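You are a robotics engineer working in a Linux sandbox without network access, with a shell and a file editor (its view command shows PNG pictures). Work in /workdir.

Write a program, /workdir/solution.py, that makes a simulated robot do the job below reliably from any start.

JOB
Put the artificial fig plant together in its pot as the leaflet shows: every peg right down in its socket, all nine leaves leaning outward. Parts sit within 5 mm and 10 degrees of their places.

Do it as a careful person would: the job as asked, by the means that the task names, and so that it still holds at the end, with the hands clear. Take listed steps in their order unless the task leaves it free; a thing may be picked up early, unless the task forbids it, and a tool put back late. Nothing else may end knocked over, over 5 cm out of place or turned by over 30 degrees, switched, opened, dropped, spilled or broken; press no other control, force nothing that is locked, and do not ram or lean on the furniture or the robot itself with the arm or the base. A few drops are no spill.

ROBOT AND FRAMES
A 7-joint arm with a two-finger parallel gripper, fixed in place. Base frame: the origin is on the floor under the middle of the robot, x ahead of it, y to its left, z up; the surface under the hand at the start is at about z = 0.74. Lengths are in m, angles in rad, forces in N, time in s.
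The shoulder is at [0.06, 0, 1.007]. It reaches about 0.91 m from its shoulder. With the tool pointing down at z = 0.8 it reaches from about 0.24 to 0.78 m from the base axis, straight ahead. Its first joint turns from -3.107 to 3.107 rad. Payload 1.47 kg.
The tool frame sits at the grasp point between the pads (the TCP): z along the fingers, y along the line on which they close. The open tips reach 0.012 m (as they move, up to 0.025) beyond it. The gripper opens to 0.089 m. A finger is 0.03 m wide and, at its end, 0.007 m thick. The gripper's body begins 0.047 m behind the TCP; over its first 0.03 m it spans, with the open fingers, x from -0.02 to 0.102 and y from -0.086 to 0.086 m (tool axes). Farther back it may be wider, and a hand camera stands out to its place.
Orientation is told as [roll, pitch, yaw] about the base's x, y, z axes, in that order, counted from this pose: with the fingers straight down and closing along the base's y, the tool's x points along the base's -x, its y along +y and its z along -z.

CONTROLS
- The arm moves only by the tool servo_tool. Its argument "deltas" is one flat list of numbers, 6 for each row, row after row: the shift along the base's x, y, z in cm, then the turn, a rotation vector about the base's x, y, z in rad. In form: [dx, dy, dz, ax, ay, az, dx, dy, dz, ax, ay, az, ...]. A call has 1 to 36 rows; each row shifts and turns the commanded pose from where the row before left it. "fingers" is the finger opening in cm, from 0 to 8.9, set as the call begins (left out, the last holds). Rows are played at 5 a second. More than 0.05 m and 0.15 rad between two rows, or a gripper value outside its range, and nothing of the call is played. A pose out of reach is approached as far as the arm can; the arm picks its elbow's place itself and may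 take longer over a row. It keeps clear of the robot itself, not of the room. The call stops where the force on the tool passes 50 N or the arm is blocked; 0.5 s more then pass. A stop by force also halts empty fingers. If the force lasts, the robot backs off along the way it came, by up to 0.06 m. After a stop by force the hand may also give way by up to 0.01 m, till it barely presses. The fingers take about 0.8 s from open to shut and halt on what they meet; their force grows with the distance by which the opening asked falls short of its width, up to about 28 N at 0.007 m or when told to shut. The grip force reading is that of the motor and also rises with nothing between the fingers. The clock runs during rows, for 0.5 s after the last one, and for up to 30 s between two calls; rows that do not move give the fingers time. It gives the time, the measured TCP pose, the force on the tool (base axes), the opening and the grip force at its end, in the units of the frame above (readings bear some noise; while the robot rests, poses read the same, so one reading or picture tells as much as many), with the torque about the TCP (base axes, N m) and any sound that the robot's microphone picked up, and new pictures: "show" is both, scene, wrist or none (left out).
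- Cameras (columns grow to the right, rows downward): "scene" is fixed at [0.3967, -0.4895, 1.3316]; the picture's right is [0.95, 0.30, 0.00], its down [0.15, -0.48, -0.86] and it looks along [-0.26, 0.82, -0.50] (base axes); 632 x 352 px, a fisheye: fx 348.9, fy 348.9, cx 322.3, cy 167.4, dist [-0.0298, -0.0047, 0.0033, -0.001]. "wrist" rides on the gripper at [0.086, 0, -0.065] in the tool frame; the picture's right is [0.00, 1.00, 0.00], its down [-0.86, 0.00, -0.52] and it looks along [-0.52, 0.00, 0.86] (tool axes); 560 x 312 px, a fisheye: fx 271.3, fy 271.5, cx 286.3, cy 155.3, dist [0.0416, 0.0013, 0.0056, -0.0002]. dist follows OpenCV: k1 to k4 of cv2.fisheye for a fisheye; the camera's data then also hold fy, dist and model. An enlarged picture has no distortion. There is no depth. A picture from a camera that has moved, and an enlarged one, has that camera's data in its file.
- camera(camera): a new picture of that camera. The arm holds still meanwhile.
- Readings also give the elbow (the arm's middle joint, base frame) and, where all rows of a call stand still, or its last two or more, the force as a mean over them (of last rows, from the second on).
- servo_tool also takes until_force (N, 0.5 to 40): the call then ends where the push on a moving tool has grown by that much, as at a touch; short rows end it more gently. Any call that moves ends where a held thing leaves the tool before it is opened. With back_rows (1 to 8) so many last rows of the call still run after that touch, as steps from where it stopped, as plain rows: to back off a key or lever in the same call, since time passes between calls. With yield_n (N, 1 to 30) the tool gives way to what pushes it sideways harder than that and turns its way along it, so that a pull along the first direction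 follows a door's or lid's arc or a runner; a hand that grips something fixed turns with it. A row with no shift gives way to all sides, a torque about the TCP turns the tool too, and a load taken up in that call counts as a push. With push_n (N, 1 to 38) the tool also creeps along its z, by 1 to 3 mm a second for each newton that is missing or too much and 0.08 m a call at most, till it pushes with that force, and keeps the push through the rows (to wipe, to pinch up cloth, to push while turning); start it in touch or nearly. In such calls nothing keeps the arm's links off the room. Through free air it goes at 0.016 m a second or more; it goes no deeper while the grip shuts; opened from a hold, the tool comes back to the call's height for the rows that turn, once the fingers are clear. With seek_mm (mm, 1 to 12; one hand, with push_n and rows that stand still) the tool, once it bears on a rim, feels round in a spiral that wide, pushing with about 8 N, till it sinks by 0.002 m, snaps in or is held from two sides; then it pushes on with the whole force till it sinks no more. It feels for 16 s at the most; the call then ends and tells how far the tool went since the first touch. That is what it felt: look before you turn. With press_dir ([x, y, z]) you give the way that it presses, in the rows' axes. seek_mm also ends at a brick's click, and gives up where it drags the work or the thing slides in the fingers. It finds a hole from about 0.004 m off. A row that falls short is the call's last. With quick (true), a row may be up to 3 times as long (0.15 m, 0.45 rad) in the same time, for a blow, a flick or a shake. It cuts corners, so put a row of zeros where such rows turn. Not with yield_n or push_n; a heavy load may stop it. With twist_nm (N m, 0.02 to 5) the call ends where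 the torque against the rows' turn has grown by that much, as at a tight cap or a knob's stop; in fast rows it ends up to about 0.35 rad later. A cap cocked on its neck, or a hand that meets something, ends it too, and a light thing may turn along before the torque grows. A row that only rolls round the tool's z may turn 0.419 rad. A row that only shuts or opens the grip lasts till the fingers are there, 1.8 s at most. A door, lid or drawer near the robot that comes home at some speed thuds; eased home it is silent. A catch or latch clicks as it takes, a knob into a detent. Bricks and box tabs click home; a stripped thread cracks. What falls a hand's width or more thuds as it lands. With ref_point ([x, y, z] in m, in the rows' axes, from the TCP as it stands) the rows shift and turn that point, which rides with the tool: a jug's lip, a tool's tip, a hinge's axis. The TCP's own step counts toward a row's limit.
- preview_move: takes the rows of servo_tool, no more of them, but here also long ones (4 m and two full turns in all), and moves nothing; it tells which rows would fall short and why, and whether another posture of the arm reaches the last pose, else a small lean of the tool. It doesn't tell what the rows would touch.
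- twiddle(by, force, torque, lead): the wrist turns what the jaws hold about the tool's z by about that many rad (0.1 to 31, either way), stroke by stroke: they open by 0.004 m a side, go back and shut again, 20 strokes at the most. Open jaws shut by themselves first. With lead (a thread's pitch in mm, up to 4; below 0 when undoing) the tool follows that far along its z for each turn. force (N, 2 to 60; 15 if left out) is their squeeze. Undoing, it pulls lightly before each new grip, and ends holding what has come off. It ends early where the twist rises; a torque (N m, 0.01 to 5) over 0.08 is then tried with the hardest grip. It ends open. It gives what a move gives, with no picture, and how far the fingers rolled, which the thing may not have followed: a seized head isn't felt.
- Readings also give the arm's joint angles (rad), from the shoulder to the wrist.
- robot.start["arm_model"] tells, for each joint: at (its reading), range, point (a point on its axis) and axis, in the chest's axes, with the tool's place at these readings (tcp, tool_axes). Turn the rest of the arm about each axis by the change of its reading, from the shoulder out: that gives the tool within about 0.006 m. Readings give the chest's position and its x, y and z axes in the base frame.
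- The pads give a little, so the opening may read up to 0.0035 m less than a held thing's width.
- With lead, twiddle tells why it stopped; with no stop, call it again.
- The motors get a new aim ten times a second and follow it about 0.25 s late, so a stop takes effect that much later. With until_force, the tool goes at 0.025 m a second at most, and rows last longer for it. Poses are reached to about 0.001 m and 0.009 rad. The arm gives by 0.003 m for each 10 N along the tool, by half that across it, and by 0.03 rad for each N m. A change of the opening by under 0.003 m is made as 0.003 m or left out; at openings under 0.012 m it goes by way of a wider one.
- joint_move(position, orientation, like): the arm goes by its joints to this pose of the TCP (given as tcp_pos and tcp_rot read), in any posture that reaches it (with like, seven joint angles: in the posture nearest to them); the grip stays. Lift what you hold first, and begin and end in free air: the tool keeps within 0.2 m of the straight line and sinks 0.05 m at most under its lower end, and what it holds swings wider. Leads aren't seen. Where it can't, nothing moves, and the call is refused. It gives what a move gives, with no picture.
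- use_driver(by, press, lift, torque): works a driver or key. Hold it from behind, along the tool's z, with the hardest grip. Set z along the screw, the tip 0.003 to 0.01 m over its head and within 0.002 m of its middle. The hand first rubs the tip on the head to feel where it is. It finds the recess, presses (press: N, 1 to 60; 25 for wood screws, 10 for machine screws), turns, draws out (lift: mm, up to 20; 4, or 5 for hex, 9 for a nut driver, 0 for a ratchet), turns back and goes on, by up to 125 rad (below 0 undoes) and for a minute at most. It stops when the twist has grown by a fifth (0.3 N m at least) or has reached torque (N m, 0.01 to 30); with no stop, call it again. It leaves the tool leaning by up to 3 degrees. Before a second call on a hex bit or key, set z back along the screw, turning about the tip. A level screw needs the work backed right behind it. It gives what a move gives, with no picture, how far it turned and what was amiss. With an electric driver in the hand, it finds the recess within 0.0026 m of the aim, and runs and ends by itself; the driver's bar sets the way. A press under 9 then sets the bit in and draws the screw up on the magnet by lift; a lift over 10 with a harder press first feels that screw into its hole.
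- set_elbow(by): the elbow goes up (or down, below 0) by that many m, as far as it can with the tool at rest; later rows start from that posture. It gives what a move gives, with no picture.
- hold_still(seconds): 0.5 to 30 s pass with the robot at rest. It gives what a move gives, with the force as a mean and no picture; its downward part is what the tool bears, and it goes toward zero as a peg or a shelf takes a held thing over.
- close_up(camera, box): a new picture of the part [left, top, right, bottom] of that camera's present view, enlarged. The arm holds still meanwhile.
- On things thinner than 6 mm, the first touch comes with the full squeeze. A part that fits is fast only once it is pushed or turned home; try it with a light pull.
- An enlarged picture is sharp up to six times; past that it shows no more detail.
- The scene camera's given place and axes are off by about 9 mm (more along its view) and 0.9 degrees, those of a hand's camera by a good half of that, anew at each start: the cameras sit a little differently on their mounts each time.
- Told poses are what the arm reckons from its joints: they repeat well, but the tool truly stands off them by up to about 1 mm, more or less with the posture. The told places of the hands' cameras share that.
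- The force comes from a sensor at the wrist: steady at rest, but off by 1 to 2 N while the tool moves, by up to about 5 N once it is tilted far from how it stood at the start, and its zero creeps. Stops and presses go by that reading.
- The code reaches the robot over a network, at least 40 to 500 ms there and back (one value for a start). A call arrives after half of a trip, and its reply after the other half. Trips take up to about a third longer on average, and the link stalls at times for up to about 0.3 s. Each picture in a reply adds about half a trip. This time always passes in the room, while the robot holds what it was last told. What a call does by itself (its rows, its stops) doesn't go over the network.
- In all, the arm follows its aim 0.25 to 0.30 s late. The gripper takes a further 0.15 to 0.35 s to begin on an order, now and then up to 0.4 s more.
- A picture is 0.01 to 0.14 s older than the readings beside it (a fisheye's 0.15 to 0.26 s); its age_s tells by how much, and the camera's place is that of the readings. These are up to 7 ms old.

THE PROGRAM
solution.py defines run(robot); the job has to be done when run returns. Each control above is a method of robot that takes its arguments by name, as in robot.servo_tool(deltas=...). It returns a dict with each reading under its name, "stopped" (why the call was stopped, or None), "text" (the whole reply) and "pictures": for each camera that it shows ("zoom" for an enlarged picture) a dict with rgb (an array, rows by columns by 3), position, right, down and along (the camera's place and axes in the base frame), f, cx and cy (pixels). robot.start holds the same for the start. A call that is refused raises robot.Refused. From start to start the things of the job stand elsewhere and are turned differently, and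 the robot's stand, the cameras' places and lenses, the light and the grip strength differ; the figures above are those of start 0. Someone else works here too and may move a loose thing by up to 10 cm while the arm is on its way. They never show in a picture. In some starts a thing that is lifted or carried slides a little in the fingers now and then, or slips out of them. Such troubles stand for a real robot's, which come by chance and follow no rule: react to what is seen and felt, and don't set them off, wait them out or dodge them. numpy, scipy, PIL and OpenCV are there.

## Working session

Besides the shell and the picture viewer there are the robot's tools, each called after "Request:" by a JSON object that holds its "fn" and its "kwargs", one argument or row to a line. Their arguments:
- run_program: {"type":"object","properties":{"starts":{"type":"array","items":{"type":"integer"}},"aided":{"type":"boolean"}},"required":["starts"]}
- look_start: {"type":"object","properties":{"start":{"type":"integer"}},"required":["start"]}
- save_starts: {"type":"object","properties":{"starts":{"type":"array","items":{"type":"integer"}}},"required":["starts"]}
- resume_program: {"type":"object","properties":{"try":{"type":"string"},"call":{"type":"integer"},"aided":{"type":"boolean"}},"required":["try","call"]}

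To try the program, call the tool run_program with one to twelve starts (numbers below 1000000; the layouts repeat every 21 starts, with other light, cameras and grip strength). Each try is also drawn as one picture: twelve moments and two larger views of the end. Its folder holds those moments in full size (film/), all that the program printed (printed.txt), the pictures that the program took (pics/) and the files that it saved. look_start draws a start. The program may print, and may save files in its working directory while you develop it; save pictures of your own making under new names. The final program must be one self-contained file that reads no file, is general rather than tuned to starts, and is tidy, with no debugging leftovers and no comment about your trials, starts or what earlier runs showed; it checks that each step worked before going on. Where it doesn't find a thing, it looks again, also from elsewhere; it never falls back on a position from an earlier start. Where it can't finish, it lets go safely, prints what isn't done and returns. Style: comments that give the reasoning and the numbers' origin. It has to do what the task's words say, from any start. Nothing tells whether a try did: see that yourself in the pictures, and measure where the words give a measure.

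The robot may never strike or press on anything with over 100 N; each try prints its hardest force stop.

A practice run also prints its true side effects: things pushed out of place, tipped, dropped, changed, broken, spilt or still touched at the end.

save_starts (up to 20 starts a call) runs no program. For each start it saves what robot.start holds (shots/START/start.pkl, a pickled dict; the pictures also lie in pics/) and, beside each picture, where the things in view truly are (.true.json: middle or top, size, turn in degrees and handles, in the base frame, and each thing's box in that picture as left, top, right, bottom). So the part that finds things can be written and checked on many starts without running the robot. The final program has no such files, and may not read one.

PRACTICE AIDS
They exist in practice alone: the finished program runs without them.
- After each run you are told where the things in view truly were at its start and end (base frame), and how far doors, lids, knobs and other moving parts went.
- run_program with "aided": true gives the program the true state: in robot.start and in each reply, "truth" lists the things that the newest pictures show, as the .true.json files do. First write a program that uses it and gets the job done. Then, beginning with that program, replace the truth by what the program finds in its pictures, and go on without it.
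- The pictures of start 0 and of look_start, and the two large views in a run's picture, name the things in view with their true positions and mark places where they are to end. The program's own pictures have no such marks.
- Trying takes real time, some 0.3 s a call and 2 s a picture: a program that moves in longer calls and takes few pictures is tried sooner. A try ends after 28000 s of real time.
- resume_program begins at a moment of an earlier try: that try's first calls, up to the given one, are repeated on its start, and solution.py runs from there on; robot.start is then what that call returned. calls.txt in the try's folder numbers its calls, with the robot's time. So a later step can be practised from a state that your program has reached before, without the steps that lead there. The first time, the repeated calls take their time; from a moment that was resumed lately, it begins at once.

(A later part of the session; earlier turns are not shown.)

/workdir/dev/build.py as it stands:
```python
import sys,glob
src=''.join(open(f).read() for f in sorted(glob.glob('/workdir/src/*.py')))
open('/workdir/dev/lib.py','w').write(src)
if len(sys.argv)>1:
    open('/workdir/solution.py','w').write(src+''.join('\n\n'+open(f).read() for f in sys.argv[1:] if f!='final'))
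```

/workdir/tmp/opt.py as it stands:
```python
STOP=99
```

View /workdir/tmp/a.png

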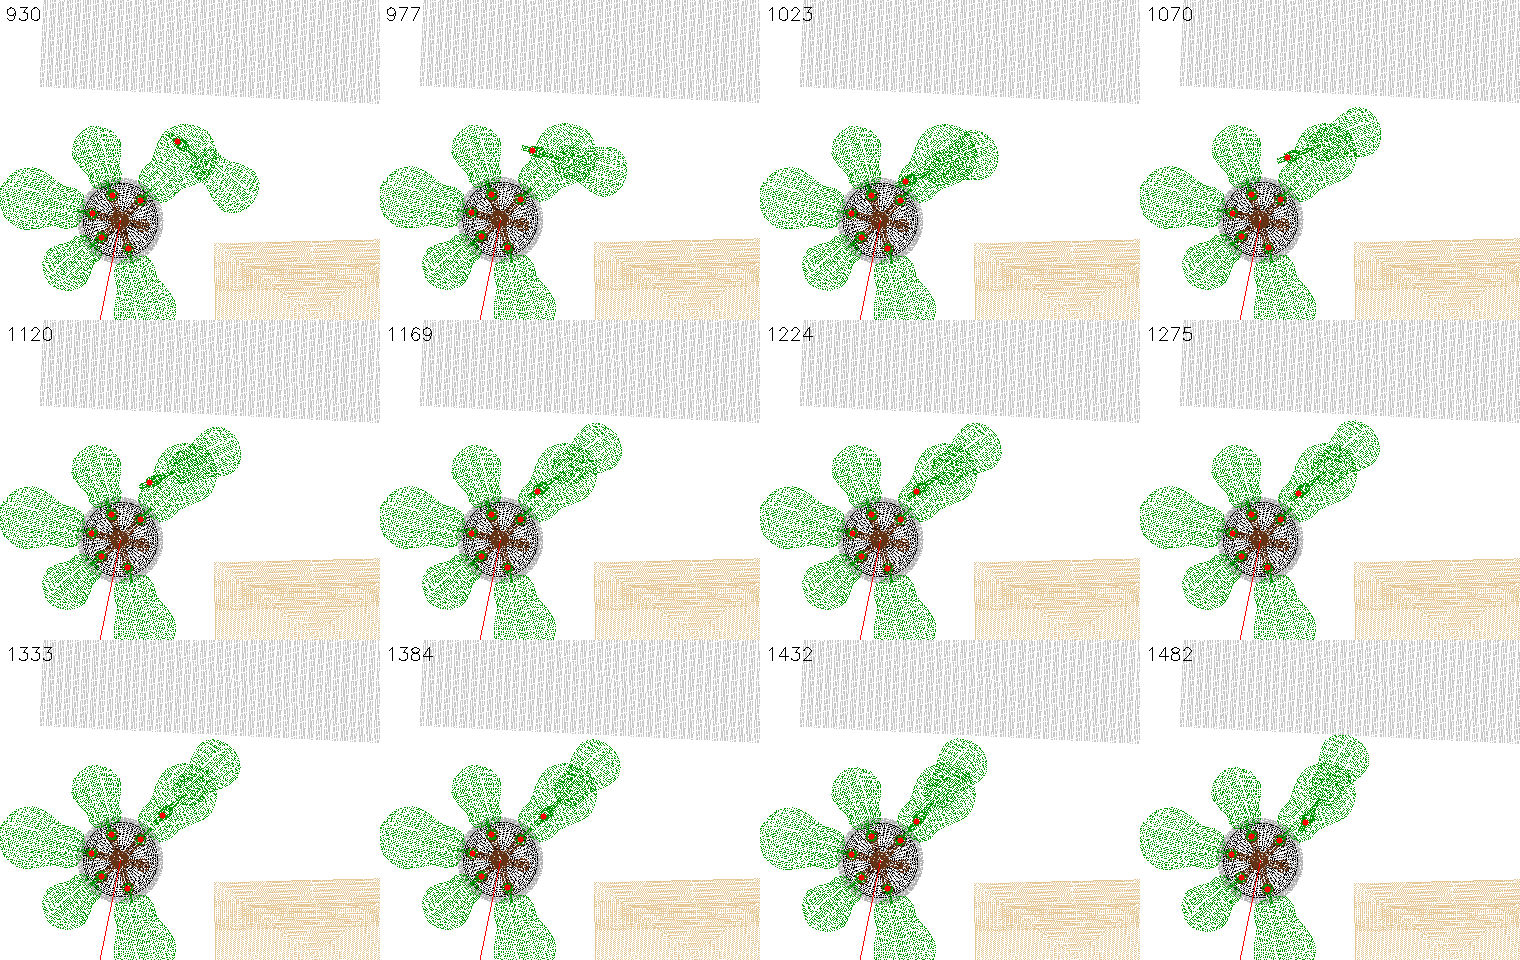

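```bash
cd /workdir && cat src/e_find.py
```

```text
# ---------------------------------------------------------------- finding things
# Each picture is sorted into colour classes, and the pictures are cast back into a grid over the table. A thing
# shows there as a patch of its own shape; its mesh is slid over the grid, and the best places are then checked
# against the edges in the pictures.

COLOUR = dict(leaf='green', bud='green', trunk='brown', gravel='black', pot='pale', holder='wood', leaflet='pale')
# The least share of a thing's outline that has to lie on edges. Wood on wood, and white on pale blue, show few.
ENOUGH = dict(leaf=0.66, bud=0.55, trunk=0.52, gravel=0.55, pot=0.45, holder=0.4, leaflet=0.75)
PARTS = ('gravel', 'trunk', 'leaf', 'bud')
LYING = (41, 52, 62)  # degrees by which the three leaves lean when they rest on peg and blade; from their meshes
ON_BACK = (-143, -134, -125)  # the same when they rest on stalk and midrib


def table_colour(views):
    """The top is the bluest thing of any size. It fills a quarter or more of pictures from over it, and its tint
    differs by about 0.15 between light and shade."""
    pixels = np.array([cv2.blur(view.rgb.astype(np.float32), (5, 5))[::4, ::4] + 2 for view in views]).reshape(-1, 3)
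    pixels = pixels[pixels[:, 2] > 40]
    warm = np.log(pixels[:, 0] / pixels[:, 2])
    return np.median(pixels[warm < np.percentile(warm, 8) + 0.15], 0)


def classes(view, white):
    """How well each pixel fits each class, from 0 to 1. Colours count relative to the table's (`white`), which
    takes out the camera's cast; the bounds lie half way between the values measured on the things."""
    r, g, b = np.moveaxis(np.log((cv2.GaussianBlur(view.rgb.astype(np.float32), (0, 0), 0.8) + 2) / white), -1, 0)
    warm, green, bright = r - b, g - (r + b) / 2, np.float32((r + g + b) / 3)
    spot = cv2.morphologyEx(bright, cv2.MORPH_BLACKHAT, cv2.getStructuringElement(cv2.MORPH_ELLIPSE, (15, 15)))

    def over(value, bound, soft):
        return np.clip((value - bound) / (2 * soft) + 0.5, 0, 1)

    leafy, woody = over(green, 0.2, 0.08), over(warm, 0.55, 0.1)
    grey = over(warm, 0.17, 0.07) * (1 - woody) * (1 - leafy)
    yellow = over(warm + 0.15 * bright, 0.73, 0.12)  # a holder in the shade is as dark as a trunk, but warmer
    return dict(green=leafy, table=1 - over(warm, 0.17, 0.07), wood=woody * (1 - leafy),
                brown=over(warm, 0.42, 0.1) * (1 - leafy) * over(-bright, 0.25, 0.25) * (1 - yellow),
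                black=grey * over(-bright, 0.75, 0.15), pale=grey * over(bright, -0.65, 0.15),
                hole=cv2.dilate(over(spot, 0.6, 0.25), np.ones((3, 3))) * (1 - leafy))


class Grid:
    """For each cell over a stretch of table and each class, the share of the views that see that class there.
    The pixels of the fingers and of things already known do not count."""

    def __init__(self, views, white, names, known, low, high, cell, table):
        self.low, self.cell, self.table = np.asarray(low, float), cell, table
        self.count = nx, ny, nz = np.ceil((high - self.low) / cell).astype(int)
        ground = self.low[:2] + cell * np.stack(np.meshgrid(np.arange(nx), np.arange(ny)), -1)
        sums = np.zeros((len(names) + 1, nz, ny, nx), np.float32)
        for view in views:
            eye, found = view.T[:3, 3], classes(view, white)
            image = np.stack([found[name] for name in names] + [np.ones(view.rgb.shape[:2])], -1).astype(np.float32)
            image[view.handed() | view.covered(known)] = 0
            u = view.project(np.dstack([ground, np.full((ny, nx), table)])).astype(np.float32)
            near = (1 / (((ground - eye[:2]) ** 2).sum(2) + (eye[2] - table) ** 2)).astype(np.float32)
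            flat = cv2.remap(image, u[..., 0], u[..., 1], cv2.INTER_LINEAR) * near[..., None] ** 1.5
            cx, cy = (eye[:2] - self.low[:2]) / cell
            for k, z in enumerate(self.low[2] + cell * np.arange(nz)):
                s = (eye[2] - z) / (eye[2] - table)  # a higher layer is the table's picture shrunk towards the eye
                if s > 0.15:
                    layer = cv2.warpAffine(flat, np.array([[s, 0, cx - s * cx], [0, s, cy - s * cy]]), (nx, ny))
                    sums[:, k] += np.moveaxis(layer, -1, 0)
        # A view from 0.4 m weighs 16. The 6 keeps what only one view shows from counting in full.
        sums[:-1] /= sums[-1] + 6
        self.share = dict(zip(names, sums))

    def places(self, cells):
        """The x and y of cells given as rows and columns."""
        return self.low[:2] + self.cell * np.asarray(cells)[:, ::-1]

    def score(self, poses, name, points, weights):
        X = (points @ poses[:, :3, :3].transpose(0, 2, 1) + poses[:, None, :3, 3] - self.low) / self.cell
        return ndimage.map_coordinates(self.share[name], X.T[::-1], order=1).T @ weights


def attitudes(thing):
    """The ways in which a thing may rest: its tilt, and heights (mm) of its lowest point above the table."""
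    if thing.kind == 'leaf':  # in a holder; on peg and blade, maybe across a rail; on its back
        tilts = [LYING[thing.size] + d for d in (-14, 0, 14)] + [ON_BACK[thing.size] + d for d in (-12, 2)]
        return [(turn(y=DROOP), [RAIL - LEAF_PEG])] + [
            (turn(x=roll * DEG) @ turn(y=tilt * DEG), [0, 12, RAIL]) for tilt in tilts for roll in (-22, 0, 22)]
    if thing.kind == 'trunk':  # on its peg; on two cups with peg or top; on its top
        between_cups = turn(z=-(CUP_BEARING[thing.size] + 60) * DEG)
        return [(turn(y=tilt * DEG) @ between_cups, [0, 6, RAIL]) for tilt in (0, 65, 85, 128, 180)]
    if thing.kind == 'bud':
        return [(np.eye(4), [0, RAIL - BUD_PEG]), (turn(y=88 * DEG), [0, 8, RAIL])]
    return [(np.eye(4), [0, 8, RAIL] if thing.kind == 'gravel' else [0])]


def stencil(thing, tilt, gap, count):
    """A class, with points (in the thing's axes) that should show it and points `gap` beside them that should
    not. The first weigh 1 in all and the others -1."""
    name, dense = COLOUR[thing.kind], apply(tilt, thing.shape.cloud(gap / 2))
    if thing.kind == 'leaflet':  # it hides what is behind it, so only its footprint stands out
        dense[:, 2] = 3 * MM
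    if thing.kind == 'trunk' and lean(tilt) < 0.1:  # a trunk hardly shows against a holder, but its sockets do
        sockets = np.array([S[:3, 3] for S in cups(thing.size) + top(thing.size)[:1]])
        name, gap, dense = 'hole', 1.3 * gap, apply(tilt, sockets)
    random = np.random.default_rng(0)
    inside = dense[random.permutation(len(dense))[:count]]
    beside = (dense[:, None] + np.c_[circle(gap, 6), np.zeros(6)]).reshape(-1, 3)
    squeeze = (1, 1, 0.4)  # the views are from above, so they tell heights less well
    beside = thinned(beside[cKDTree(dense * squeeze).query(beside * squeeze)[0] > 0.7 * gap], gap / 2)
    beside = beside[random.permutation(len(beside))[:count]]
    return (name, apply(inv(tilt), np.r_[inside, beside]),
            np.r_[np.full(len(inside), 1 / len(inside)), np.full(len(beside), -1 / len(beside))])


def guesses(grid, thing):
    """Poses at which a thing's shape shows in a grid, as things with a score."""
    gap, (nx, ny, _) = 1.8 * grid.cell, grid.count
    whole = dict(pot=1, gravel=1).get(thing.kind, 360)
    turns = np.arange(0, whole, 15 if thing.kind in ('leaf', 'bud') else 7.5) * DEG
    found = []
    for tilt, heights in attitudes(thing):
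        name, points, weights = stencil(thing, tilt, gap, 70)
        share, stride = grid.share[name], 1 if name == 'hole' else 2
        cells = np.argwhere(ndimage.maximum_filter(share.max(0), 3)[::stride, ::stride] > 0.4) * stride
        centred = tilt @ pose(p=-points[weights > 0].mean(0))
        floor = grid.table - apply(centred, thing.shape.corners)[:, 2].min()
        tries = [shift(z=floor + height * MM) @ turn(z=a) @ centred for height in heights for a in turns]
        steps = [np.round((apply(T, points) - UP * grid.low[2]) / grid.cell).astype(int) @ (1, nx, nx * ny)
                 for T in tries]
        scores = np.array([share.take((cells @ (nx, 1))[:, None] + step, mode='clip') @ weights for step in steps])
        for k, i in zip(*np.unravel_index(np.argsort(-scores, axis=None)[:400], scores.shape)):
            if scores[k, i] > 0.12:
                found.append((scores[k, i], shift(*grid.places(cells[i:i + 1])[0]) @ tries[k], tilt))
    kept, middles = [], np.zeros((0, 3))
    for score, T, tilt in sorted(found, key=lambda f: -f[0]):  # the best four unlike ones in each neighbourhood
        guess = thing.at(T)
        near = np.flatnonzero(norm(middles - guess.middle) < 5 * gap)
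        if len(kept) < 48 and len(near) < 4 and not any(alike(guess, kept[k], 2.5 * gap) for k in near):
            guess.tilt = tilt
            kept, middles = kept + [guess], np.r_[middles, [guess.middle]]
    random = np.random.default_rng(0)
    for guess in kept:  # each is shaken into place by ever smaller random steps
        marks = stencil(thing, guess.tilt, gap, 160)
        free = np.array([1, 1, 1, 1, 1, 1] if lean(guess.tilt) > 0.1 else [1, 1, 0.3 * (thing.kind in PARTS), 0, 0, 1])
        for size in np.geomspace(1, 0.15, 14):
            steps = random.normal(size=(24, 6)) * free * size * grid.cell
            steps[0] = 0
            poses = np.tile(guess.T, (len(steps), 1, 1))
            R = Rotation.from_rotvec(steps[:, 3:] * 1.5 / thing.shape.radius).as_matrix()
            poses[:, :3, :3] = R @ guess.T[:3, :3]
            poses[:, :3, 3] = guess.middle + steps[:, :3] + R @ (guess.T[:3, 3] - guess.middle)
            scores = grid.score(poses, *marks)
            guess.T, guess.score = poses[scores.argmax()], scores.max()
    return kept


def alike(a, b, within):
    """Whether two things are of one kind and lie in nearly the same way, allowing for their symmetry."""
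    if a.name != b.name or norm(a.middle - b.middle) > within:
        return False
    order = dict(trunk=3, pot=24, gravel=24, bud=24).get(a.kind, 1)
    R = a.T[:3, :3].T @ b.T[:3, :3]
    spin = wrap(order * np.arctan2(R[1, 0] - R[0, 1], R[0, 0] + R[1, 1])) / order
    return np.hypot(np.arccos(np.clip(R[2, 2], -1, 1)), spin) * a.shape.radius < within


def shared(a, b, within):
    """The share of a's surface that lies near b's."""
    if norm(a.middle - b.middle) > a.shape.radius + b.shape.radius:
        return 0.0
    return (cKDTree(b.cloud(7 * MM)).query(a.cloud(7 * MM))[0] < within).mean()


def in_sight(thing, view, mask):
    """The share of a thing that a view shows outside a mask."""
    X = thing.cloud(max(7 * MM, thing.shape.radius / 10))
    u = view.project(X)
    u = u[view.shows(u)].astype(int)
    return (~mask[u[:, 1], u[:, 0]]).sum() / len(X)


def best_views(thing, views, count):
    """The views that show most of a thing, and largest."""
    worth = np.array([in_sight(thing, view, view.handed()) / norm(thing.middle - view.T[:3, 3]) for view in views])
    return [views[k] for k in np.argsort(-worth)[:count] if worth[k] > 0.3 * worth.max()]


def settle(thing, views, others, reach, **how):
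    """Fits a loose thing that may be about `reach` from where it is thought to be."""
    d = reach / 2 / MM
    a = min(d * MM / thing.shape.radius * 1.5 / DEG, 8)
    level = thing.kind not in PARTS
    tip = 0.2 if level else min(a, 2) if lean(thing.T) < 0.1 else a
    return fit(thing, views, others, [d, d, min(d, 2) if level else d, tip, tip, a], reach, **how)


def recognise(grid, views, wanted, known, surplus):
    """Finds as many as it can of the wanted things (kinds and sizes, one entry for each), best first. Each has to
    agree with the pictures by `surplus` more than is enough."""
    wanted, found = list(wanted), []
    pool = [g for kind, size in dict.fromkeys(wanted) for g in guesses(grid, Thing(kind, size))]
    pool = [g for g in sorted(pool, key=lambda g: -g.score) if g.score > 0.15]
    for _ in range(len(wanted) + 6):
        pool = [g for g in pool if (g.kind, g.size) in wanted]
        if not pool:
            break
        rivals = pool[:1]
        for g in pool[1:]:
            if len(rivals) < 5 and g.score > 0.6 * pool[0].score and shared(g, pool[0], 3 * grid.cell) > 0.4:
                if not any(alike(g, r, 2 * grid.cell) for r in rivals):
                    rivals.append(g)
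        pool = [g for g in pool if not any(alike(g, r, 2 * grid.cell) for r in rivals)]
        for g in rivals:
            chosen = best_views(g, views, 4)
            g.agreement = settle(g, chosen, known + found, 2 * grid.cell, starts=16, count=200) if chosen else 0
            # A scrap of outline fits any vein or printed line: that of a part sunk in a holder, or of the leaflet
            # turned round. A true part shows half of its 200 points or more, in its best view.
            if g.agreement and g.kind in PARTS:
                g.agreement *= min(max(len(trace.points) for trace in g.traces) / 85, 1)
            elif g.agreement and g.kind == 'leaflet':
                g.agreement *= min(sum(trace.silhouette.sum() for trace in g.traces) / 120, 1)
            # An outline may also fit by slipping onto a thing found before, or onto a smaller copy in front of it.
            twins = [t for t in known + found if COLOUR[t.kind] == COLOUR[g.kind] and t.kind != 'leaflet'
                     and norm(t.middle - g.middle) < 0.15]
            if twins and sum(in_sight(g, v, v.covered(twins)) - 0.3 * in_sight(g, v, v.handed()) for v in chosen) < 0:
                g.agreement = 0
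        best = max(rivals, key=lambda g: g.agreement + 0.3 * g.score)
        if best.agreement > ENOUGH[best.kind] + surplus:
            wanted.remove((best.kind, best.size))
            found.append(best)
            pool = [g for g in pool if shared(g, best, 3 * grid.cell) < 0.5]
    return found


def inside(edge, place):
    """How far a point lies within the table's edge."""
    return cv2.pointPolygonTest(edge.astype(np.float32), (float(place[0]), float(place[1])), True)


class Scene:
    """The table and the things known on it."""

    def __init__(self, views, table):
        self.things, self.table = [], table
        self.white = table_colour(views)
        grid = Grid(views, self.white, ['table'], [], (-1.25, -1.25, table), (1.25, 1.25, table + MM), 0.01, table)
        stand = np.hypot(*np.indices(grid.count[:2]) * grid.cell + grid.low[0]) < 0.25  # its grey may look blue
        patches = ndimage.label(ndimage.binary_opening((grid.share['table'][0] > 0.4) & ~stand, iterations=2))[0]
        areas = np.bincount(patches.ravel()) * (np.arange(patches.max() + 1) > 0)
        # The things on it may cut the top into patches; stray blue elsewhere is small or far from the largest.
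        near = np.unique(patches[ndimage.distance_transform_edt(patches != areas.argmax()) < 0.25 / grid.cell])
        top = grid.places(np.argwhere(np.isin(patches, near[areas[near] * grid.cell ** 2 > 0.012])))
        self.edge = cv2.convexHull(top.astype(np.float32))[:, 0].astype(float)

    def find(self, views, wanted, around=None):
        """Adds and returns those of the wanted things that the views show, on all the table or round a point."""
        wanted, low, high = list(wanted), self.edge.min(0) - 0.06, self.edge.max(0) + 0.06
        count = len(self.things)
        if around is not None:
            low, high = np.maximum(low, around[:2] - 0.32), np.minimum(high, around[:2] + 0.32)

        def take(grid, groups, surplus):
            for kinds in groups:
                for thing in recognise(grid, views, [w for w in wanted if w[0] in kinds], self.things, surplus):
                    wanted.remove((thing.kind, thing.size))
                    self.things.append(thing)

        if any(kind not in PARTS for kind, _ in wanted):
            grid = Grid(views, self.white, ['wood', 'pale'], self.things, np.r_[low, self.table],
                        np.r_[high, self.table + 0.28], 0.01, self.table)
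            on_table = np.zeros(grid.count[1::-1], np.uint8)  # the floor is wood as well
            cv2.fillConvexPoly(on_table, ((self.edge - low) / grid.cell).round().astype(np.int32), 1)
            for share in grid.share.values():
                share *= ndimage.binary_dilation(on_table, iterations=4)
            take(grid, (['pot'], ['holder'], ['leaflet']), 0)
        # What is found in one round is masked in the next, which brings out what it half hid.
        for surplus in (0.13, 0.06, 0):
            if any(kind in PARTS for kind, _ in wanted):
                grid = Grid(views, self.white, ['green', 'brown', 'black', 'hole'],
                            [t for t in self.things if t.kind != 'holder'], np.r_[low, self.table - 0.016],
                            np.r_[high, self.table + 0.13], 0.004, self.table)
                take(grid, (['leaf', 'bud'], ['gravel'], ['trunk']), surplus)
        return self.things[count:]

    def without(self, things):
        scene = copy.copy(self)
        scene.things = [t for t in self.things if t not in things]
        return scene

    def gone(self, thing, view):
        """Whether a fisheye picture shows that a thing is no longer where it was."""
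        if in_sight(thing, view, view.handed()) < 0.6:
            return False
        trial = thing.at(thing.T)
        agrees = settle(trial, [view], [t for t in self.things if t is not thing], 4 * MM, starts=8, count=200)
        return agrees < 0.4 and sum(t.silhouette.sum() for t in trial.traces) > 50
```

```bash
cd /workdir && sed -n 1,415p src/a_geom.py
```

```text
"""Puts the artificial fig plant together in its pot, in the leaflet's order.

The wrist camera sweeps the table, and every thing is found by laying a mesh of it on the edges in the pictures.
For each part a grasp is chosen together with its seat; a part that cannot go in as it lies is first put down
another way round. Over the socket, part and plant are measured in one picture, the peg is pushed down until the
force rises, and another picture checks that it sits. After a slip, a moved thing or a failed check the program
looks again and goes on from what it sees.
"""
import collections
import contextlib
import copy
import functools
import itertools

import cv2
import numpy as np
from scipy import ndimage
from scipy.spatial import cKDTree
from scipy.spatial.transform import Rotation

MM = 1e-3
DEG = np.pi / 180
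UP = np.array([0.0, 0.0, 1.0])
DOWN = np.diag([-1.0, 1.0, -1.0])  # the tool's axes at roll = pitch = yaw = 0


# ---------------------------------------------------------------- rigid motions (4 x 4 matrices, metres)

def pose(R=np.eye(3), p=(0, 0, 0)):
    T = np.eye(4)
    T[:3, :3], T[:3, 3] = R, p
    return T


def rot(vector):
    return cv2.Rodrigues(np.asarray(vector, float))[0]


def rotvec(R):
    return Rotation.from_matrix(R).as_rotvec()


def shift(x=0.0, y=0.0, z=0.0):
    return pose(p=(x, y, z))


def turn(x=0.0, y=0.0, z=0.0):
    return pose(rot((x, y, z)))


def twist(six):
    return pose(rot(six[3:]), six[:3])


def inv(T):
    return pose(T[:3, :3].T, -T[:3, :3].T @ T[:3, 3])


def apply(T, X):
    return X @ T[:3, :3].T + T[:3, 3]


def norm(v):
    return np.linalg.norm(v, axis=-1)


def unit(v):
    return v / (norm(v)[..., None] + 1e-18)


def wrap(angle):
    return (angle + np.pi) % (2 * np.pi) - np.pi


def bearing(v):
    return np.arctan2(v[1], v[0])


def apart(A, B):
    """Distance and angle between two poses."""
    return norm(A[:3, 3] - B[:3, 3]), norm(rotvec(A[:3, :3] @ B[:3, :3].T))


def lean(T):
    """Angle between a pose's z and the vertical."""
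    return np.arccos(np.clip(T[2, 2], -1, 1))


# ---------------------------------------------------------------- meshes (built in millimetres)
# A piece is a grid of points: rings one after another (closed), or an open sheet.

def circle(r, n=24):
    a = np.arange(n) * 2 * np.pi / n
    return r * np.c_[np.cos(a), np.sin(a)]


def polygon(corners, n=24):
    c = np.array(corners, float)
    f = np.arange(n // len(c))[:, None] / (n // len(c))
    return np.concatenate([a + (b - a) * f for a, b in zip(c, np.roll(c, -1, 0))])


def oblong(a, b, n=24):
    return np.roll(polygon([(a / 2, b / 2), (-a / 2, b / 2), (-a / 2, -b / 2), (a / 2, -b / 2)], n), n // 8, 0)


def loft(rings, T=np.eye(4)):
    return apply(T, np.array([np.c_[xy, np.full(len(xy), z)] for xy, z in rings])), True


def lathe(profile, n=24):
    return loft([(circle(max(r, 0.01), n), z) for r, z in profile])


def prism(xy, z0, z1, T=np.eye(4)):
    middle = xy.mean(0) + (xy - xy.mean(0)) * 0.001
    return loft([(middle, z0), (xy, z0), (xy, z1), (middle, z1)], T)


def block(x0, x1, y0, y1, z0, z1):
    return prism(np.array([(x0, y0), (x1, y0), (x1, y1), (x0, y1)], float), z0, z1)


def tube(path, n=12):
    """A round bar along points (x, z, radius) of the xz plane."""
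    path = np.array(path, float)
    c = circle(1, n)
    rings = [np.c_[x + r * c[:, 0] * tz, r * c[:, 1], z - r * c[:, 0] * tx]
             for (x, z, r), (tx, tz) in zip(path, unit(np.gradient(path[:, :2], axis=0)))]
    ends = [g.mean(0) + (g - g.mean(0)) * 0.01 for g in (rings[0], rings[-1])]
    return np.array(ends[:1] + rings + ends[1:]), True


class Shape:
    """A mesh that can tell its outline as seen from any point, and give points spread over its surface."""

    def __init__(self, pieces):
        tris, edges, normals, tri_piece, edge_piece = [], [], [], [], []
        for k, (G, closed) in enumerate(pieces):
            G = (np.concatenate([G, G[:, :1]], 1) if closed else G) * MM
            a, b, c, d = G[:-1, :-1], G[:-1, 1:], G[1:, 1:], G[1:, :-1]
            tris += [np.stack([a, b, c], 2).reshape(-1, 3, 3), np.stack([a, c, d], 2).reshape(-1, 3, 3)]
            tri_piece += [k] * (2 * len(tris[-1]))
            n = unit(np.cross(c - a, d - b))
            rows = np.concatenate([n[:1] * 0, n, n[:1] * 0])
            cols = np.concatenate([n[:, -1:], n] if closed else [n[:, :1] * 0, n, n[:, :1] * 0], 1)
            m = cols.shape[1] - 1
            for A, B, n1, n2 in ((G[:, :-1], G[:, 1:], rows[:-1], rows[1:]),
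                                 (G[:-1, :m], G[1:, :m], cols[:, :-1], cols[:, 1:])):
                edges.append(np.stack([A, B], 2).reshape(-1, 2, 3))
                normals.append(np.stack([n1, n2], 2).reshape(-1, 2, 3))
                edge_piece += [k] * len(edges[-1])
        self.tris, self.edges, self.normals = map(np.concatenate, (tris, edges, normals))
        self.tri_piece, self.edge_piece = np.array(tri_piece), np.array(edge_piece)
        sheet = np.array([not closed for _, closed in pieces])
        self.two_sided = sheet[self.tri_piece]
        self.tri_normal = np.cross(self.tris[:, 1] - self.tris[:, 0], self.tris[:, 2] - self.tris[:, 0])
        border = (norm(self.normals) == 0).any(1)
        self.rim = border & sheet[self.edge_piece]
        self.crease = ((self.normals[:, 0] * self.normals[:, 1]).sum(1) < 0.6) & ~border & ~sheet[self.edge_piece]
        self.usable = np.ones(len(self.edges), bool)
        self.corners = np.unique(self.tris.reshape(-1, 3).round(5), axis=0)
        self.middle = (self.corners.min(0) + self.corners.max(0)) / 2
        self.radius = norm(self.corners - self.middle).max()
        self.clouds = {}

    def facing(self, eye):
        return self.tris[(((eye - self.tris[:, 0]) * self.tri_normal).sum(1) > 1e-10) | self.two_sided]

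    def outline(self, eye, count):
        """Evenly spaced points on silhouettes and creases: places, directions, silhouette or not."""
        side = np.einsum('ijk,ik->ij', self.normals, eye - self.edges.mean(1))
        silhouette = (side[:, 0] * side[:, 1] < 0) | self.rim
        i = np.flatnonzero((silhouette | self.crease & (side > 0).any(1)) & self.usable)
        step = self.edges[i, 1] - self.edges[i, 0]
        ends = np.cumsum(norm(step))
        t = (np.arange(count) + 0.5) * ends[-1] / count
        j = np.searchsorted(ends, t)
        along = unit(step[j])
        return self.edges[i[j], 1] - along * (ends[j] - t)[:, None], along, silhouette[i[j]]

    def cloud(self, gap, without=()):
        """Surface points about `gap` apart, leaving out the pieces named."""
        if (gap, without) not in self.clouds:
            tris = self.tris[~np.isin(self.tri_piece, without)]
            cuts = np.ceil(norm(tris - np.roll(tris, 1, 1)).max(1) / gap).astype(int) + 1
            points = []
            for n in np.unique(cuts):
                share = np.array([(i, j, n - i - j) for i in range(n + 1) for j in range(n + 1 - i)]) / n
                points.append((share @ tris[cuts == n]).reshape(-1, 3))
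            self.clouds[gap, without] = thinned(np.concatenate(points), gap)
        return self.clouds[gap, without]


def thinned(X, gap):
    cell = np.round(X / gap).astype(np.int64)
    return X[np.unique((cell[:, 0] * 8192 + cell[:, 1]) * 8192 + cell[:, 2], return_index=True)[1]]


# ---------------------------------------------------------------- the kit
# Sizes in mm, measured by fitting these meshes to enlarged pictures from several sides. A part's origin is the
# shoulder over its peg and z is the peg's axis; x points to a corner of a three-sided key, or to a leaf's blade.

SIZES = ('large', 'medium', 'small')
LENGTHS = ('long', 'medium', 'short')
POT_RIM, POT_FLOOR, POT_BOSS = 87.5, 72.0, 88.5
TRUNK_HEIGHT = (64.5, 56.0, 47.45)
TRUNK_RADIUS = (10.38, 9.65, 8.94)
CUP_RADIUS = (35.0, 30.0, 25.0)  # how far the three leaf cups stand from the trunk's axis
CUP_BEARING = (60, 0, 60)        # the keys make the tiers alternate
CUP_BELOW_TOP = 16.0
TRUNK_PEG, LEAF_PEG, BUD_PEG = 19.4, 14.9, 17.0
COLLAR_RADIUS, COLLAR_HEIGHT = 6.15, 13.95
DROOP = 4 * DEG                  # a leaf's weight tips it by this much in its socket
PLATE, RAIL = 5.0, 26.0          # heights of a stem holder's floor and of its two rails


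def cups(k):
    """Where the three leaves sit on trunk k, in its axes (metres)."""
    cup = shift(CUP_RADIUS[k] * MM, 0, (TRUNK_HEIGHT[k] - CUP_BELOW_TOP) * MM)
    return [turn(z=(CUP_BEARING[k] + 120 * j) * DEG) @ cup for j in range(3)]


def top(k):
    """The three ways in which the next piece sits on trunk k, or on the pot's boss for k = -1."""
    return [turn(z=120 * j * DEG) @ shift(z=(TRUNK_HEIGHT[k] if k >= 0 else POT_BOSS) * MM) for j in range(3)]


def trunk_shape(k):
    """Pieces: body, peg, then cup and branch three times."""
    H, r = TRUNK_HEIGHT[k], TRUNK_RADIUS[k]
    hole = (polygon(circle(8.68, 3)), polygon(circle(7.38, 3)), circle(4.1))[k]
    flat, corner = ((4.76, 7.04), (4.18, 6.13), (3.56, 5.25))[k]
    half = (2 * flat - corner) / np.sqrt(3)
    key = np.concatenate([np.array([[corner, -half], [corner, half]]) @ rot(UP * 120 * j * DEG)[:2, :2].T
                          for j in range(3)])
    pieces = [loft([(circle(0.01), 0), (circle(r - 0.9), 0), (circle(r - 0.3), 0.6), (circle(r), H - 0.6),
                    (circle(r - 0.6), H), (hole, H), (hole, H - 20), (hole * 0.001, H - 20)]),
              loft([(key * 0.001, -TRUNK_PEG), (key * 0.84, -TRUNK_PEG), (key, 1.2 - TRUNK_PEG), (key, 0)])]
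    z, slot = H - CUP_BELOW_TOP, oblong(8.2, 5.2)
    cup = loft([(circle(0.01), z - 21.1), (circle(6.2), z - 21.1), (circle(7.42), z - 15.6), (circle(7.42), z - 0.6),
                (circle(6.82), z), (slot, z), (slot, z - 15), (slot * 0.001, z - 15)], shift(CUP_RADIUS[k]))
    branch = tube([(6, (12.3, 5.4, 5.2)[k], 3.77), (CUP_RADIUS[k] - 2, (28, 19.5, 10.9)[k], 3.77)])
    for j in range(3):
        T = turn(z=(CUP_BEARING[k] + 120 * j) * DEG)
        pieces += [(apply(T, cup[0]), True), (apply(T, branch[0]), True)]
    return Shape(pieces)


def blade_grid(k):
    """Right edge, midrib and left edge of a blade at 17 stations. The midrib's slope falls evenly along it."""
    first, last, length, width = ((43.3, 12.9, 118, 76.3), (55.2, 25.1, 93.9, 60.8), (65.3, 35.45, 69.9, 45.3))[k]
    s = np.array([0, 3, 8, 14, 21, 28, 35, 43, 51, 59, 67, 75, 82, 89, 94, 98, 100]) / 100
    half = np.array([41, 287, 492, 581, 649, 640, 636, 722, 838, 924, 981, 979, 882, 755, 536, 310, 57]) * width / 2000
    curl = np.array([3, 61, 122, 129, 104, 98, 132, 175, 153, 132, 191, 236, 177, 106, 78, 49, 10]) * width / 2000
    slope = (first + (last - first) * s) * DEG
    t = np.c_[np.cos(slope), np.sin(slope)]
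    rib = (9.78, 25.88) + np.r_[[[0, 0]], np.cumsum((t[1:] + t[:-1]) / 2 * np.diff(s)[:, None], 0)] * length
    edge = rib + np.c_[-t[:, 1], t[:, 0]] * curl[:, None]
    return np.stack([np.c_[xz[:, 0], side * half, xz[:, 1]] for side, xz in ((-1, edge), (0, rib), (1, edge))], 1)


def leaf_shape(k):
    """Pieces: collar, peg, stalk, blade."""
    blade, peg = blade_grid(k), oblong(8, 5, 8)
    end = blade[2, 1]
    return Shape([lathe([(0, 0), (COLLAR_RADIUS, 0), (COLLAR_RADIUS, COLLAR_HEIGHT), (2.92, 18.06), (0, 18.06)]),
                  loft([(peg * 0.001, -LEAF_PEG), (oblong(6, 3.76, 8), -LEAF_PEG), (peg, 1.32 - LEAF_PEG), (peg, 0)]),
                  tube([(0.26, 17.6, 2.54), (1.09, 20.63, 2.45), (3.05, 22.2, 2.35), (9.81, 25.91, 1.91),
                        (end[0] + 0.5, end[2] - 1.3, 1.45)]),
                  (blade, False)])


def bud_shape():
    """Pieces: collar with bud, peg."""
    return Shape([lathe([(0, 0), (6.5, 0), (6.5, 12.4), (5, 15.4), (5.63, 18), (6.96, 22), (7.35, 26), (7.11, 31),
                         (5.93, 37), (4.05, 44), (1.98, 50), (0.3, 54.6)]),
                  lathe([(0, -BUD_PEG), (3.2, -BUD_PEG), (3.9, 1 - BUD_PEG), (3.9, 0)])])


def pot_shape():
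    """Pieces: pot, boss. The origin is on the table."""
    hole = polygon(circle(9.79, 3))
    return Shape([lathe([(0, 0), (42.7, 0), (52.07, POT_RIM - 1), (51.07, POT_RIM), (48.46, POT_RIM),
                         (48, POT_RIM - 1), (47, POT_FLOOR), (1, POT_FLOOR)], 48),
                  loft([(circle(11.93), POT_FLOOR), (circle(11.93), POT_BOSS - 1.1), (circle(10.83), POT_BOSS),
                        (hole, POT_BOSS), (hole, POT_BOSS - 17), (hole * 0.001, POT_BOSS - 17)])])


def gravel_shape():
    """Pieces: collar, disc. The origin is on its underside."""
    return Shape([lathe([(17.05, 6), (17.05, 15.64), (12.67, 15.64), (12.67, 0)], 32),
                  lathe([(12.67, 0), (45.3, 0), (45.3, 6), (17.05, 6)], 48)])


def holder_shape():
    """x points from the near rail to the far one."""
    return Shape([block(-90, 90, -120, 120, 0, PLATE), block(-90, -56, -120, 120, PLATE, RAIL),
                  block(33, 67, -120, 120, PLATE, RAIL)])


def leaflet_shape():
    """Pieces: a sheet that faces -x and leans back by 30 degrees, and the room taken by its prop."""
    shape = Shape([(np.array([[(x, -210, 2), (x, 210, 2)], [(57, -210, 265), (57, 210, 265)]], float), False)
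                   for x in (-95, 96)])
    shape.usable = shape.edge_piece == 0
    return shape


# ---------------------------------------------------------------- the hand (mm, tool axes; measured in the same way)

def finger_shape():
    """Pad, plate and rib of the finger on the +y side; the origin is the middle of its tip's inner edge."""
    def slab(half, z0, z1, r, y0, y1):
        arc = circle(r, 12)[:4]
        side = np.r_[arc[::-1] * (1, -1) + (half - r, z0 + r), arc + (half - r, z1 - r)]
        return prism(np.r_[side, side[::-1] * (-1, 1)], -y1, -y0, turn(x=np.pi / 2))

    shape = Shape([slab(14.7, -38.7, -1.35, 2.8, 0, 2.05), slab(15.95, -40, 0, 3.95, 2.05, 7),
                   block(-7.9, 7.9, 7, 13, -40, -10.3)])
    shape.usable = (shape.edge_piece == 0) | (shape.edges[:, :, 2].max(1) > -30 * MM)  # the rest runs into the links
    return shape


def tip_reach(opening):
    """How far the tips stand beyond the TCP: the fingers swing on links 55 mm long."""
    return (np.sqrt(55 ** 2 - (opening / 2 / MM - 8.94) ** 2) - 29.67) * MM


@functools.lru_cache(maxsize=64)
def hand_boxes(opening):
    """The hand's +y half as boxes: middles, half sizes, the rounding of the edges along y, and a margin."""
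    h, t = opening / 2 / MM, tip_reach(opening) / MM
    boxes = np.array([(-14.7, 14.7, h, h + 4, t - 39, t - 1.3, 2.8, 0),                              # pad
                      (-16, 16, h + 2, h + 7, t - 45, t, 4, 0), (-8, 8, h + 7, h + 13, t - 45, t - 10, 0, 0),
                      (-15, 15, h + 2, h + 17, -70, t - 39, 0, 3), (-9, 9, h, h + 33, -80, t - 50, 0, 3),  # links
                      (-7, 7, h, min(h + 53, 87), -85, t - 58, 0, 3),
                      (-20, 25, -51, 51, -80, -46, 0, 5), (-30, 33, -51, 51, -120, -80, 0, 6),       # body
                      (-45, 45, -53, 53, -260, -120, 0, 8), (-58, 0, -18, 18, -117, -79, 0, 6),
                      (74, 110, -13, 13, -97, -61, 12, 6),                                           # camera
                      (30, 65, -6, 6, -130, -96, 0, 6), (60, 95, -6, 6, -112, -78, 0, 6)]) * MM
    low, high = boxes[:, 0:6:2], boxes[:, 1:6:2]
    return (low + high) / 2, (high - low) / 2 - boxes[:, 6:7] * (1, 0, 1), boxes[:, 6], boxes[:, 7]


@functools.lru_cache(maxsize=64)
def links_shape(opening):
    """The links behind the fingers and the body, roughly: they hide most of a held leaf's blade."""
    middle, half = (part[3:7] / MM for part in hand_boxes(opening)[:2])
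    return Shape([block(*np.c_[m * (1, side, 1) - h, m * (1, side, 1) + h].ravel())
                  for m, h in zip(middle, half + (2, 0, 2)) for side in (1, -1)])


def hand_gap(X, opening, most):
    """How far the nearest of some points (tool axes) is from the hand and its margins, up to `most`."""
    x, y, z = X.T
    keep = (z < 0.026 + most) & (np.abs(y) < 0.095 + most) & (np.abs(x - 0.026) < 0.09 + most)
    middle, half, rounding, margin = hand_boxes(opening)
    x, y, z = (np.abs(np.float32(v) - np.float32(middle[:, k, None])) - np.float32(half[:, k, None])
               for k, v in enumerate((x[keep], np.abs(y[keep]), z[keep])))
    near = np.nonzero(np.maximum(np.maximum(x, y), z) < np.float32(most + rounding + margin)[:, None])
    x, y, z = x[near], y[near], z[near]
    d = np.hypot(np.maximum(x, 0), np.maximum(z, 0)) + np.minimum(np.maximum(x, z), 0) - rounding[near[0]]
    d = np.hypot(np.maximum(d, 0), np.maximum(y, 0)) + np.minimum(np.maximum(d, y), 0)
    return np.min(d - margin[near[0]], initial=most)


def hand_bottom(T, opening):
    """The height of the lowest point of the hand and its margins, for one pose of the tool or many."""
    middle, half, rounding, margin = hand_boxes(opening)
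    x, y, z = (T[..., 2, k, None] for k in range(3))
    low = middle[:, 0] * x + middle[:, 2] * z - half[:, 0] * abs(x) - half[:, 2] * abs(z) \
        - (middle[:, 1] + half[:, 1]) * abs(y) - rounding * np.hypot(x, z) - margin
    return T[..., 2, 3] + low.min(-1)


FINGER = finger_shape()


class Thing:
    """Something in the room: its kind, its size (0 to 2, where there are three), its mesh and its pose."""
    BUILD = dict(pot=pot_shape, gravel=gravel_shape, trunk=trunk_shape, leaf=leaf_shape, bud=bud_shape,
                 holder=holder_shape, leaflet=leaflet_shape)
    shapes = {}

    def __init__(self, kind, size=None, T=None):
        if (kind, size) not in self.shapes:
            self.shapes[kind, size] = self.BUILD[kind](*(() if size is None else (size,)))
        self.kind, self.size, self.T = kind, size, T
        self.parked = 0  # how often it has been set aside
        self.base = self.seat = None  # the thing that takes its peg, and its place in that thing's axes

    @property
    def shape(self):
        return self.shapes[self.kind, self.size]

    @property
    def name(self):
        if self.size is None:
            return 'gravel bed' if self.kind == 'gravel' else self.kind
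        return '%s %s' % ((SIZES if self.kind == 'leaf' else LENGTHS)[self.size], self.kind)

    @property
    def middle(self):
        return apply(self.T, self.shape.middle)

    @property
    def place(self):
        return self.base.T @ self.seat

    def at(self, T):
        return Thing(self.kind, self.size, T)

    def cloud(self, gap, without=()):
        return apply(self.T, self.shape.cloud(gap, without))
```

```bash
cd /workdir && cat dev/ed.py dev/inject.py dev/opt.py; grep -n "PUSH\|pushed\|'push'\|\.push\|lanes" src/*.py dev/*.py | cut -c1-150; ls dev
```

```text
A='src/a_geom.py';B='src/b_sight.py';C='src/c_arm.py';D='src/d_room.py';E_='src/e_find.py';F='src/f_plan.py';G='src/g_plant.py';H='src/h_job.py'
def sub(f,a,b):
    s=open(f).read(); assert s.count(a)==1,(f,s.count(a),a); open(f,'w').write(s.replace(a,b))
# ---- development only: the fingers let go in mid-carry, to exercise the recovery
RND=np.random.default_rng(int(time.time()*1e3)%2**31+os.getpid()); DROPS=[0]; LEFT=[None]; CHANCE=0.33; MOST=5
_pinch=Job.pinch; _move=Job.move; _search=Job.search
def pinch(self,part,grasp):
    LEFT[0]=RND.uniform(0.03,0.5) if DROPS[0]<MOST and RND.random()<CHANCE else None
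    return _pinch(self,part,grasp)
def move(self,T,posture=None,**how):
    if self.held and LEFT[0] is not None and 'until_force' not in how:
        h=self.hand; d=apart(h.T,T)[0]
        if d>LEFT[0]:
            f=LEFT[0]/d; LEFT[0]=None; DROPS[0]+=1
            if posture is None: _move(self,between(h.T,T,f))
            else:
                q=h.q+(posture-h.q)*f; _move(self,h.joints.forward(q)[0],q)
            pot=self.plant.pot.T[:2,3]; m=self.held.middle
            print('DROP %s at %s h %.2f inland %.2f axis %.2f'%(self.held.name,m[:2].round(2).tolist(),m[2]-self.table,inside(self.scene.edge,m),norm(m[:2]-pot)))
            h.grip(self.grasp.width+12*MM); h.grip(0)
            return _move(self,h.T,rest=1)
        LEFT[0]-=d
    return _move(self,T,posture,**how)
Job.pinch=pinch; Job.move=move; Job.SEARCHES=1
import sys,pickle,subprocess,os
# usage: opt.py STOP [statefile] [python edits on d]
s='STOP=%s\n'%sys.argv[1]
if len(sys.argv)>2:
    d=pickle.load(open(sys.argv[2],'rb'))
    import os; D=os.path.dirname(sys.argv[2]); d['call']=int(sys.argv[2].split('_')[-1][:-4])
    st=pickle.load(open(D+'/start0.pkl','rb')) if os.path.exists(D+'/start0.pkl') else pickle.load(open(D+'/wide.pkl','rb'))['start']
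    d['start0']={k:v for k,v in st.items() if k not in('pictures','truth','text')}
    if len(sys.argv)>3: exec(sys.argv[3])
    s+='STATE=%r\n'%pickle.dumps(d)
open('tmp/opt.py','w').write(s)
subprocess.run('python dev/build.py dev/aid.py dev/trace.py tmp/opt.py '+os.environ.get('EXTRA',''),shell=True)
src/a_geom.py:5:another way round. Over the socket, part and plant are measured in one picture, the peg is pushed down until the
src/f_plan.py:6:PUSH = 65 * MM      # the length of a push; it swings a leaf by about 30 degrees
src/f_plan.py:163:def pushed(part, lane, wide, grip):
src/f_plan.py:170:    for front in np.arange(stride, PUSH + MM, stride):
src/f_plan.py:288:    def lanes(self, part, room, sideways):
src/f_plan.py:303:                farthest = norm(apply(front, np.outer((-0.03, PUSH), (1, 0, 0)))[:, :2]).max()
src/f_plan.py:310:                    outcomes = [pushed(part, front, wide, grip * DEG) for grip in (0, 30)]
src/f_plan.py:311:                    if all(norm(moved.middle - part.middle) > PUSH / 3 for moved in outcomes):  # no mere graze
src/f_plan.py:313:                            yield T, shift(*lane[:3, 0] * PUSH) @ T, outcomes
src/f_plan.py:328:        options = [(max(map(crowding, lane[2])), *lane) for lane in self.lanes(part, room, sideways)]
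src/g_plant.py:127:    """Decides which part is moved next: into the plant, or first aside, or pushed to where it can be taken."""
src/g_plant.py:170:        """The next part to move, and how: 'in', 'aside' or 'push'."""
src/g_plant.py:183:                        return part, 'push'
src/g_plant.py:194:        return min(due, key=lambda part: part.parked), 'push'
src/h_job.py:289:        plans = (self.planner.push(part, [t for t in self.things if t is not part], side) for side in (0, 0.5, -0.5))
src/h_job.py:300:        self.miss(part, 'the %s had to be pushed free', start)
src/h_job.py:496:            if how == 'push':
src/h_job.py:497:                self.push(part)
dev/audit.py:10:            if phase in('TAKE','PUSH'): part=m[2].split(' [')[0] if m[2] else ''; 
dev/dry.py:17:            if go=='push':
dev/dry.py:18:                sh=P.push(part,o.without(part)); out.append('{push '+part.name+'}'); part.parked+=1
dev/insd.py:17:        if m and m[5].strip(): s+=' PUSH%s z%.1f'%(m[1],eval(m[2])[2]*1000)
dev/lib.py:5:another way round. Over the socket, part and plant are measured in one picture, the peg is pushed down until the
dev/lib.py:1296:PUSH = 65 * MM      # the length of a push; it swings a leaf by about 30 degrees
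dev/lib.py:1453:def pushed(part, lane, wide, grip):
dev/lib.py:1460:    for front in np.arange(stride, PUSH + MM, stride):
dev/lib.py:1578:    def lanes(self, part, room, sideways):
dev/lib.py:1593:                farthest = norm(apply(front, np.outer((-0.03, PUSH), (1, 0, 0)))[:, :2]).max()
dev/lib.py:1600:                    outcomes = [pushed(part, front, wide, grip * DEG) for grip in (0, 30)]
dev/lib.py:1601:                    if all(norm(moved.middle - part.middle) > PUSH / 3 for moved in outcomes):  # no mere graze
dev/lib.py:1603:                            yield T, shift(*lane[:3, 0] * PUSH) @ T, outcomes
dev/lib.py:1618:        options = [(max(map(crowding, lane[2])), *lane) for lane in self.lanes(part, room, sideways)]
dev/lib.py:1805:    """Decides which part is moved next: into the plant, or first aside, or pushed to where it can be taken."""
dev/lib.py:1848:        """The next part to move, and how: 'in', 'aside' or 'push'."""
dev/lib.py:1861:                        return part, 'push'
dev/lib.py:1872:        return min(due, key=lambda part: part.parked), 'push'
dev/lib.py:2161:        plans = (self.planner.push(part, [t for t in self.things if t is not part], side) for side in (0, 0.5, -0.5))
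dev/lib.py:2172:        self.miss(part, 'the %s had to be pushed free', start)
dev/lib.py:2368:            if how == 'push':
dev/lib.py:2369:                self.push(part)
dev/trace.py:68:for n in ('survey','search','gauge','take','pinch','insert','park','let_go','lower','review','find_pot','push'): traced(n)
aid.py
audit.py
base.py
build.py
data.py
dry.py
ed.py
eng.py
fin.py
inject.py
ins.py
insd.py
lg
lib.py
models.py
mont.py
off.py
opt.py
parts.py
rs.py
slide.py
sv.py
trace.py
vc.py
viz.py
vm.py
wide.py
```

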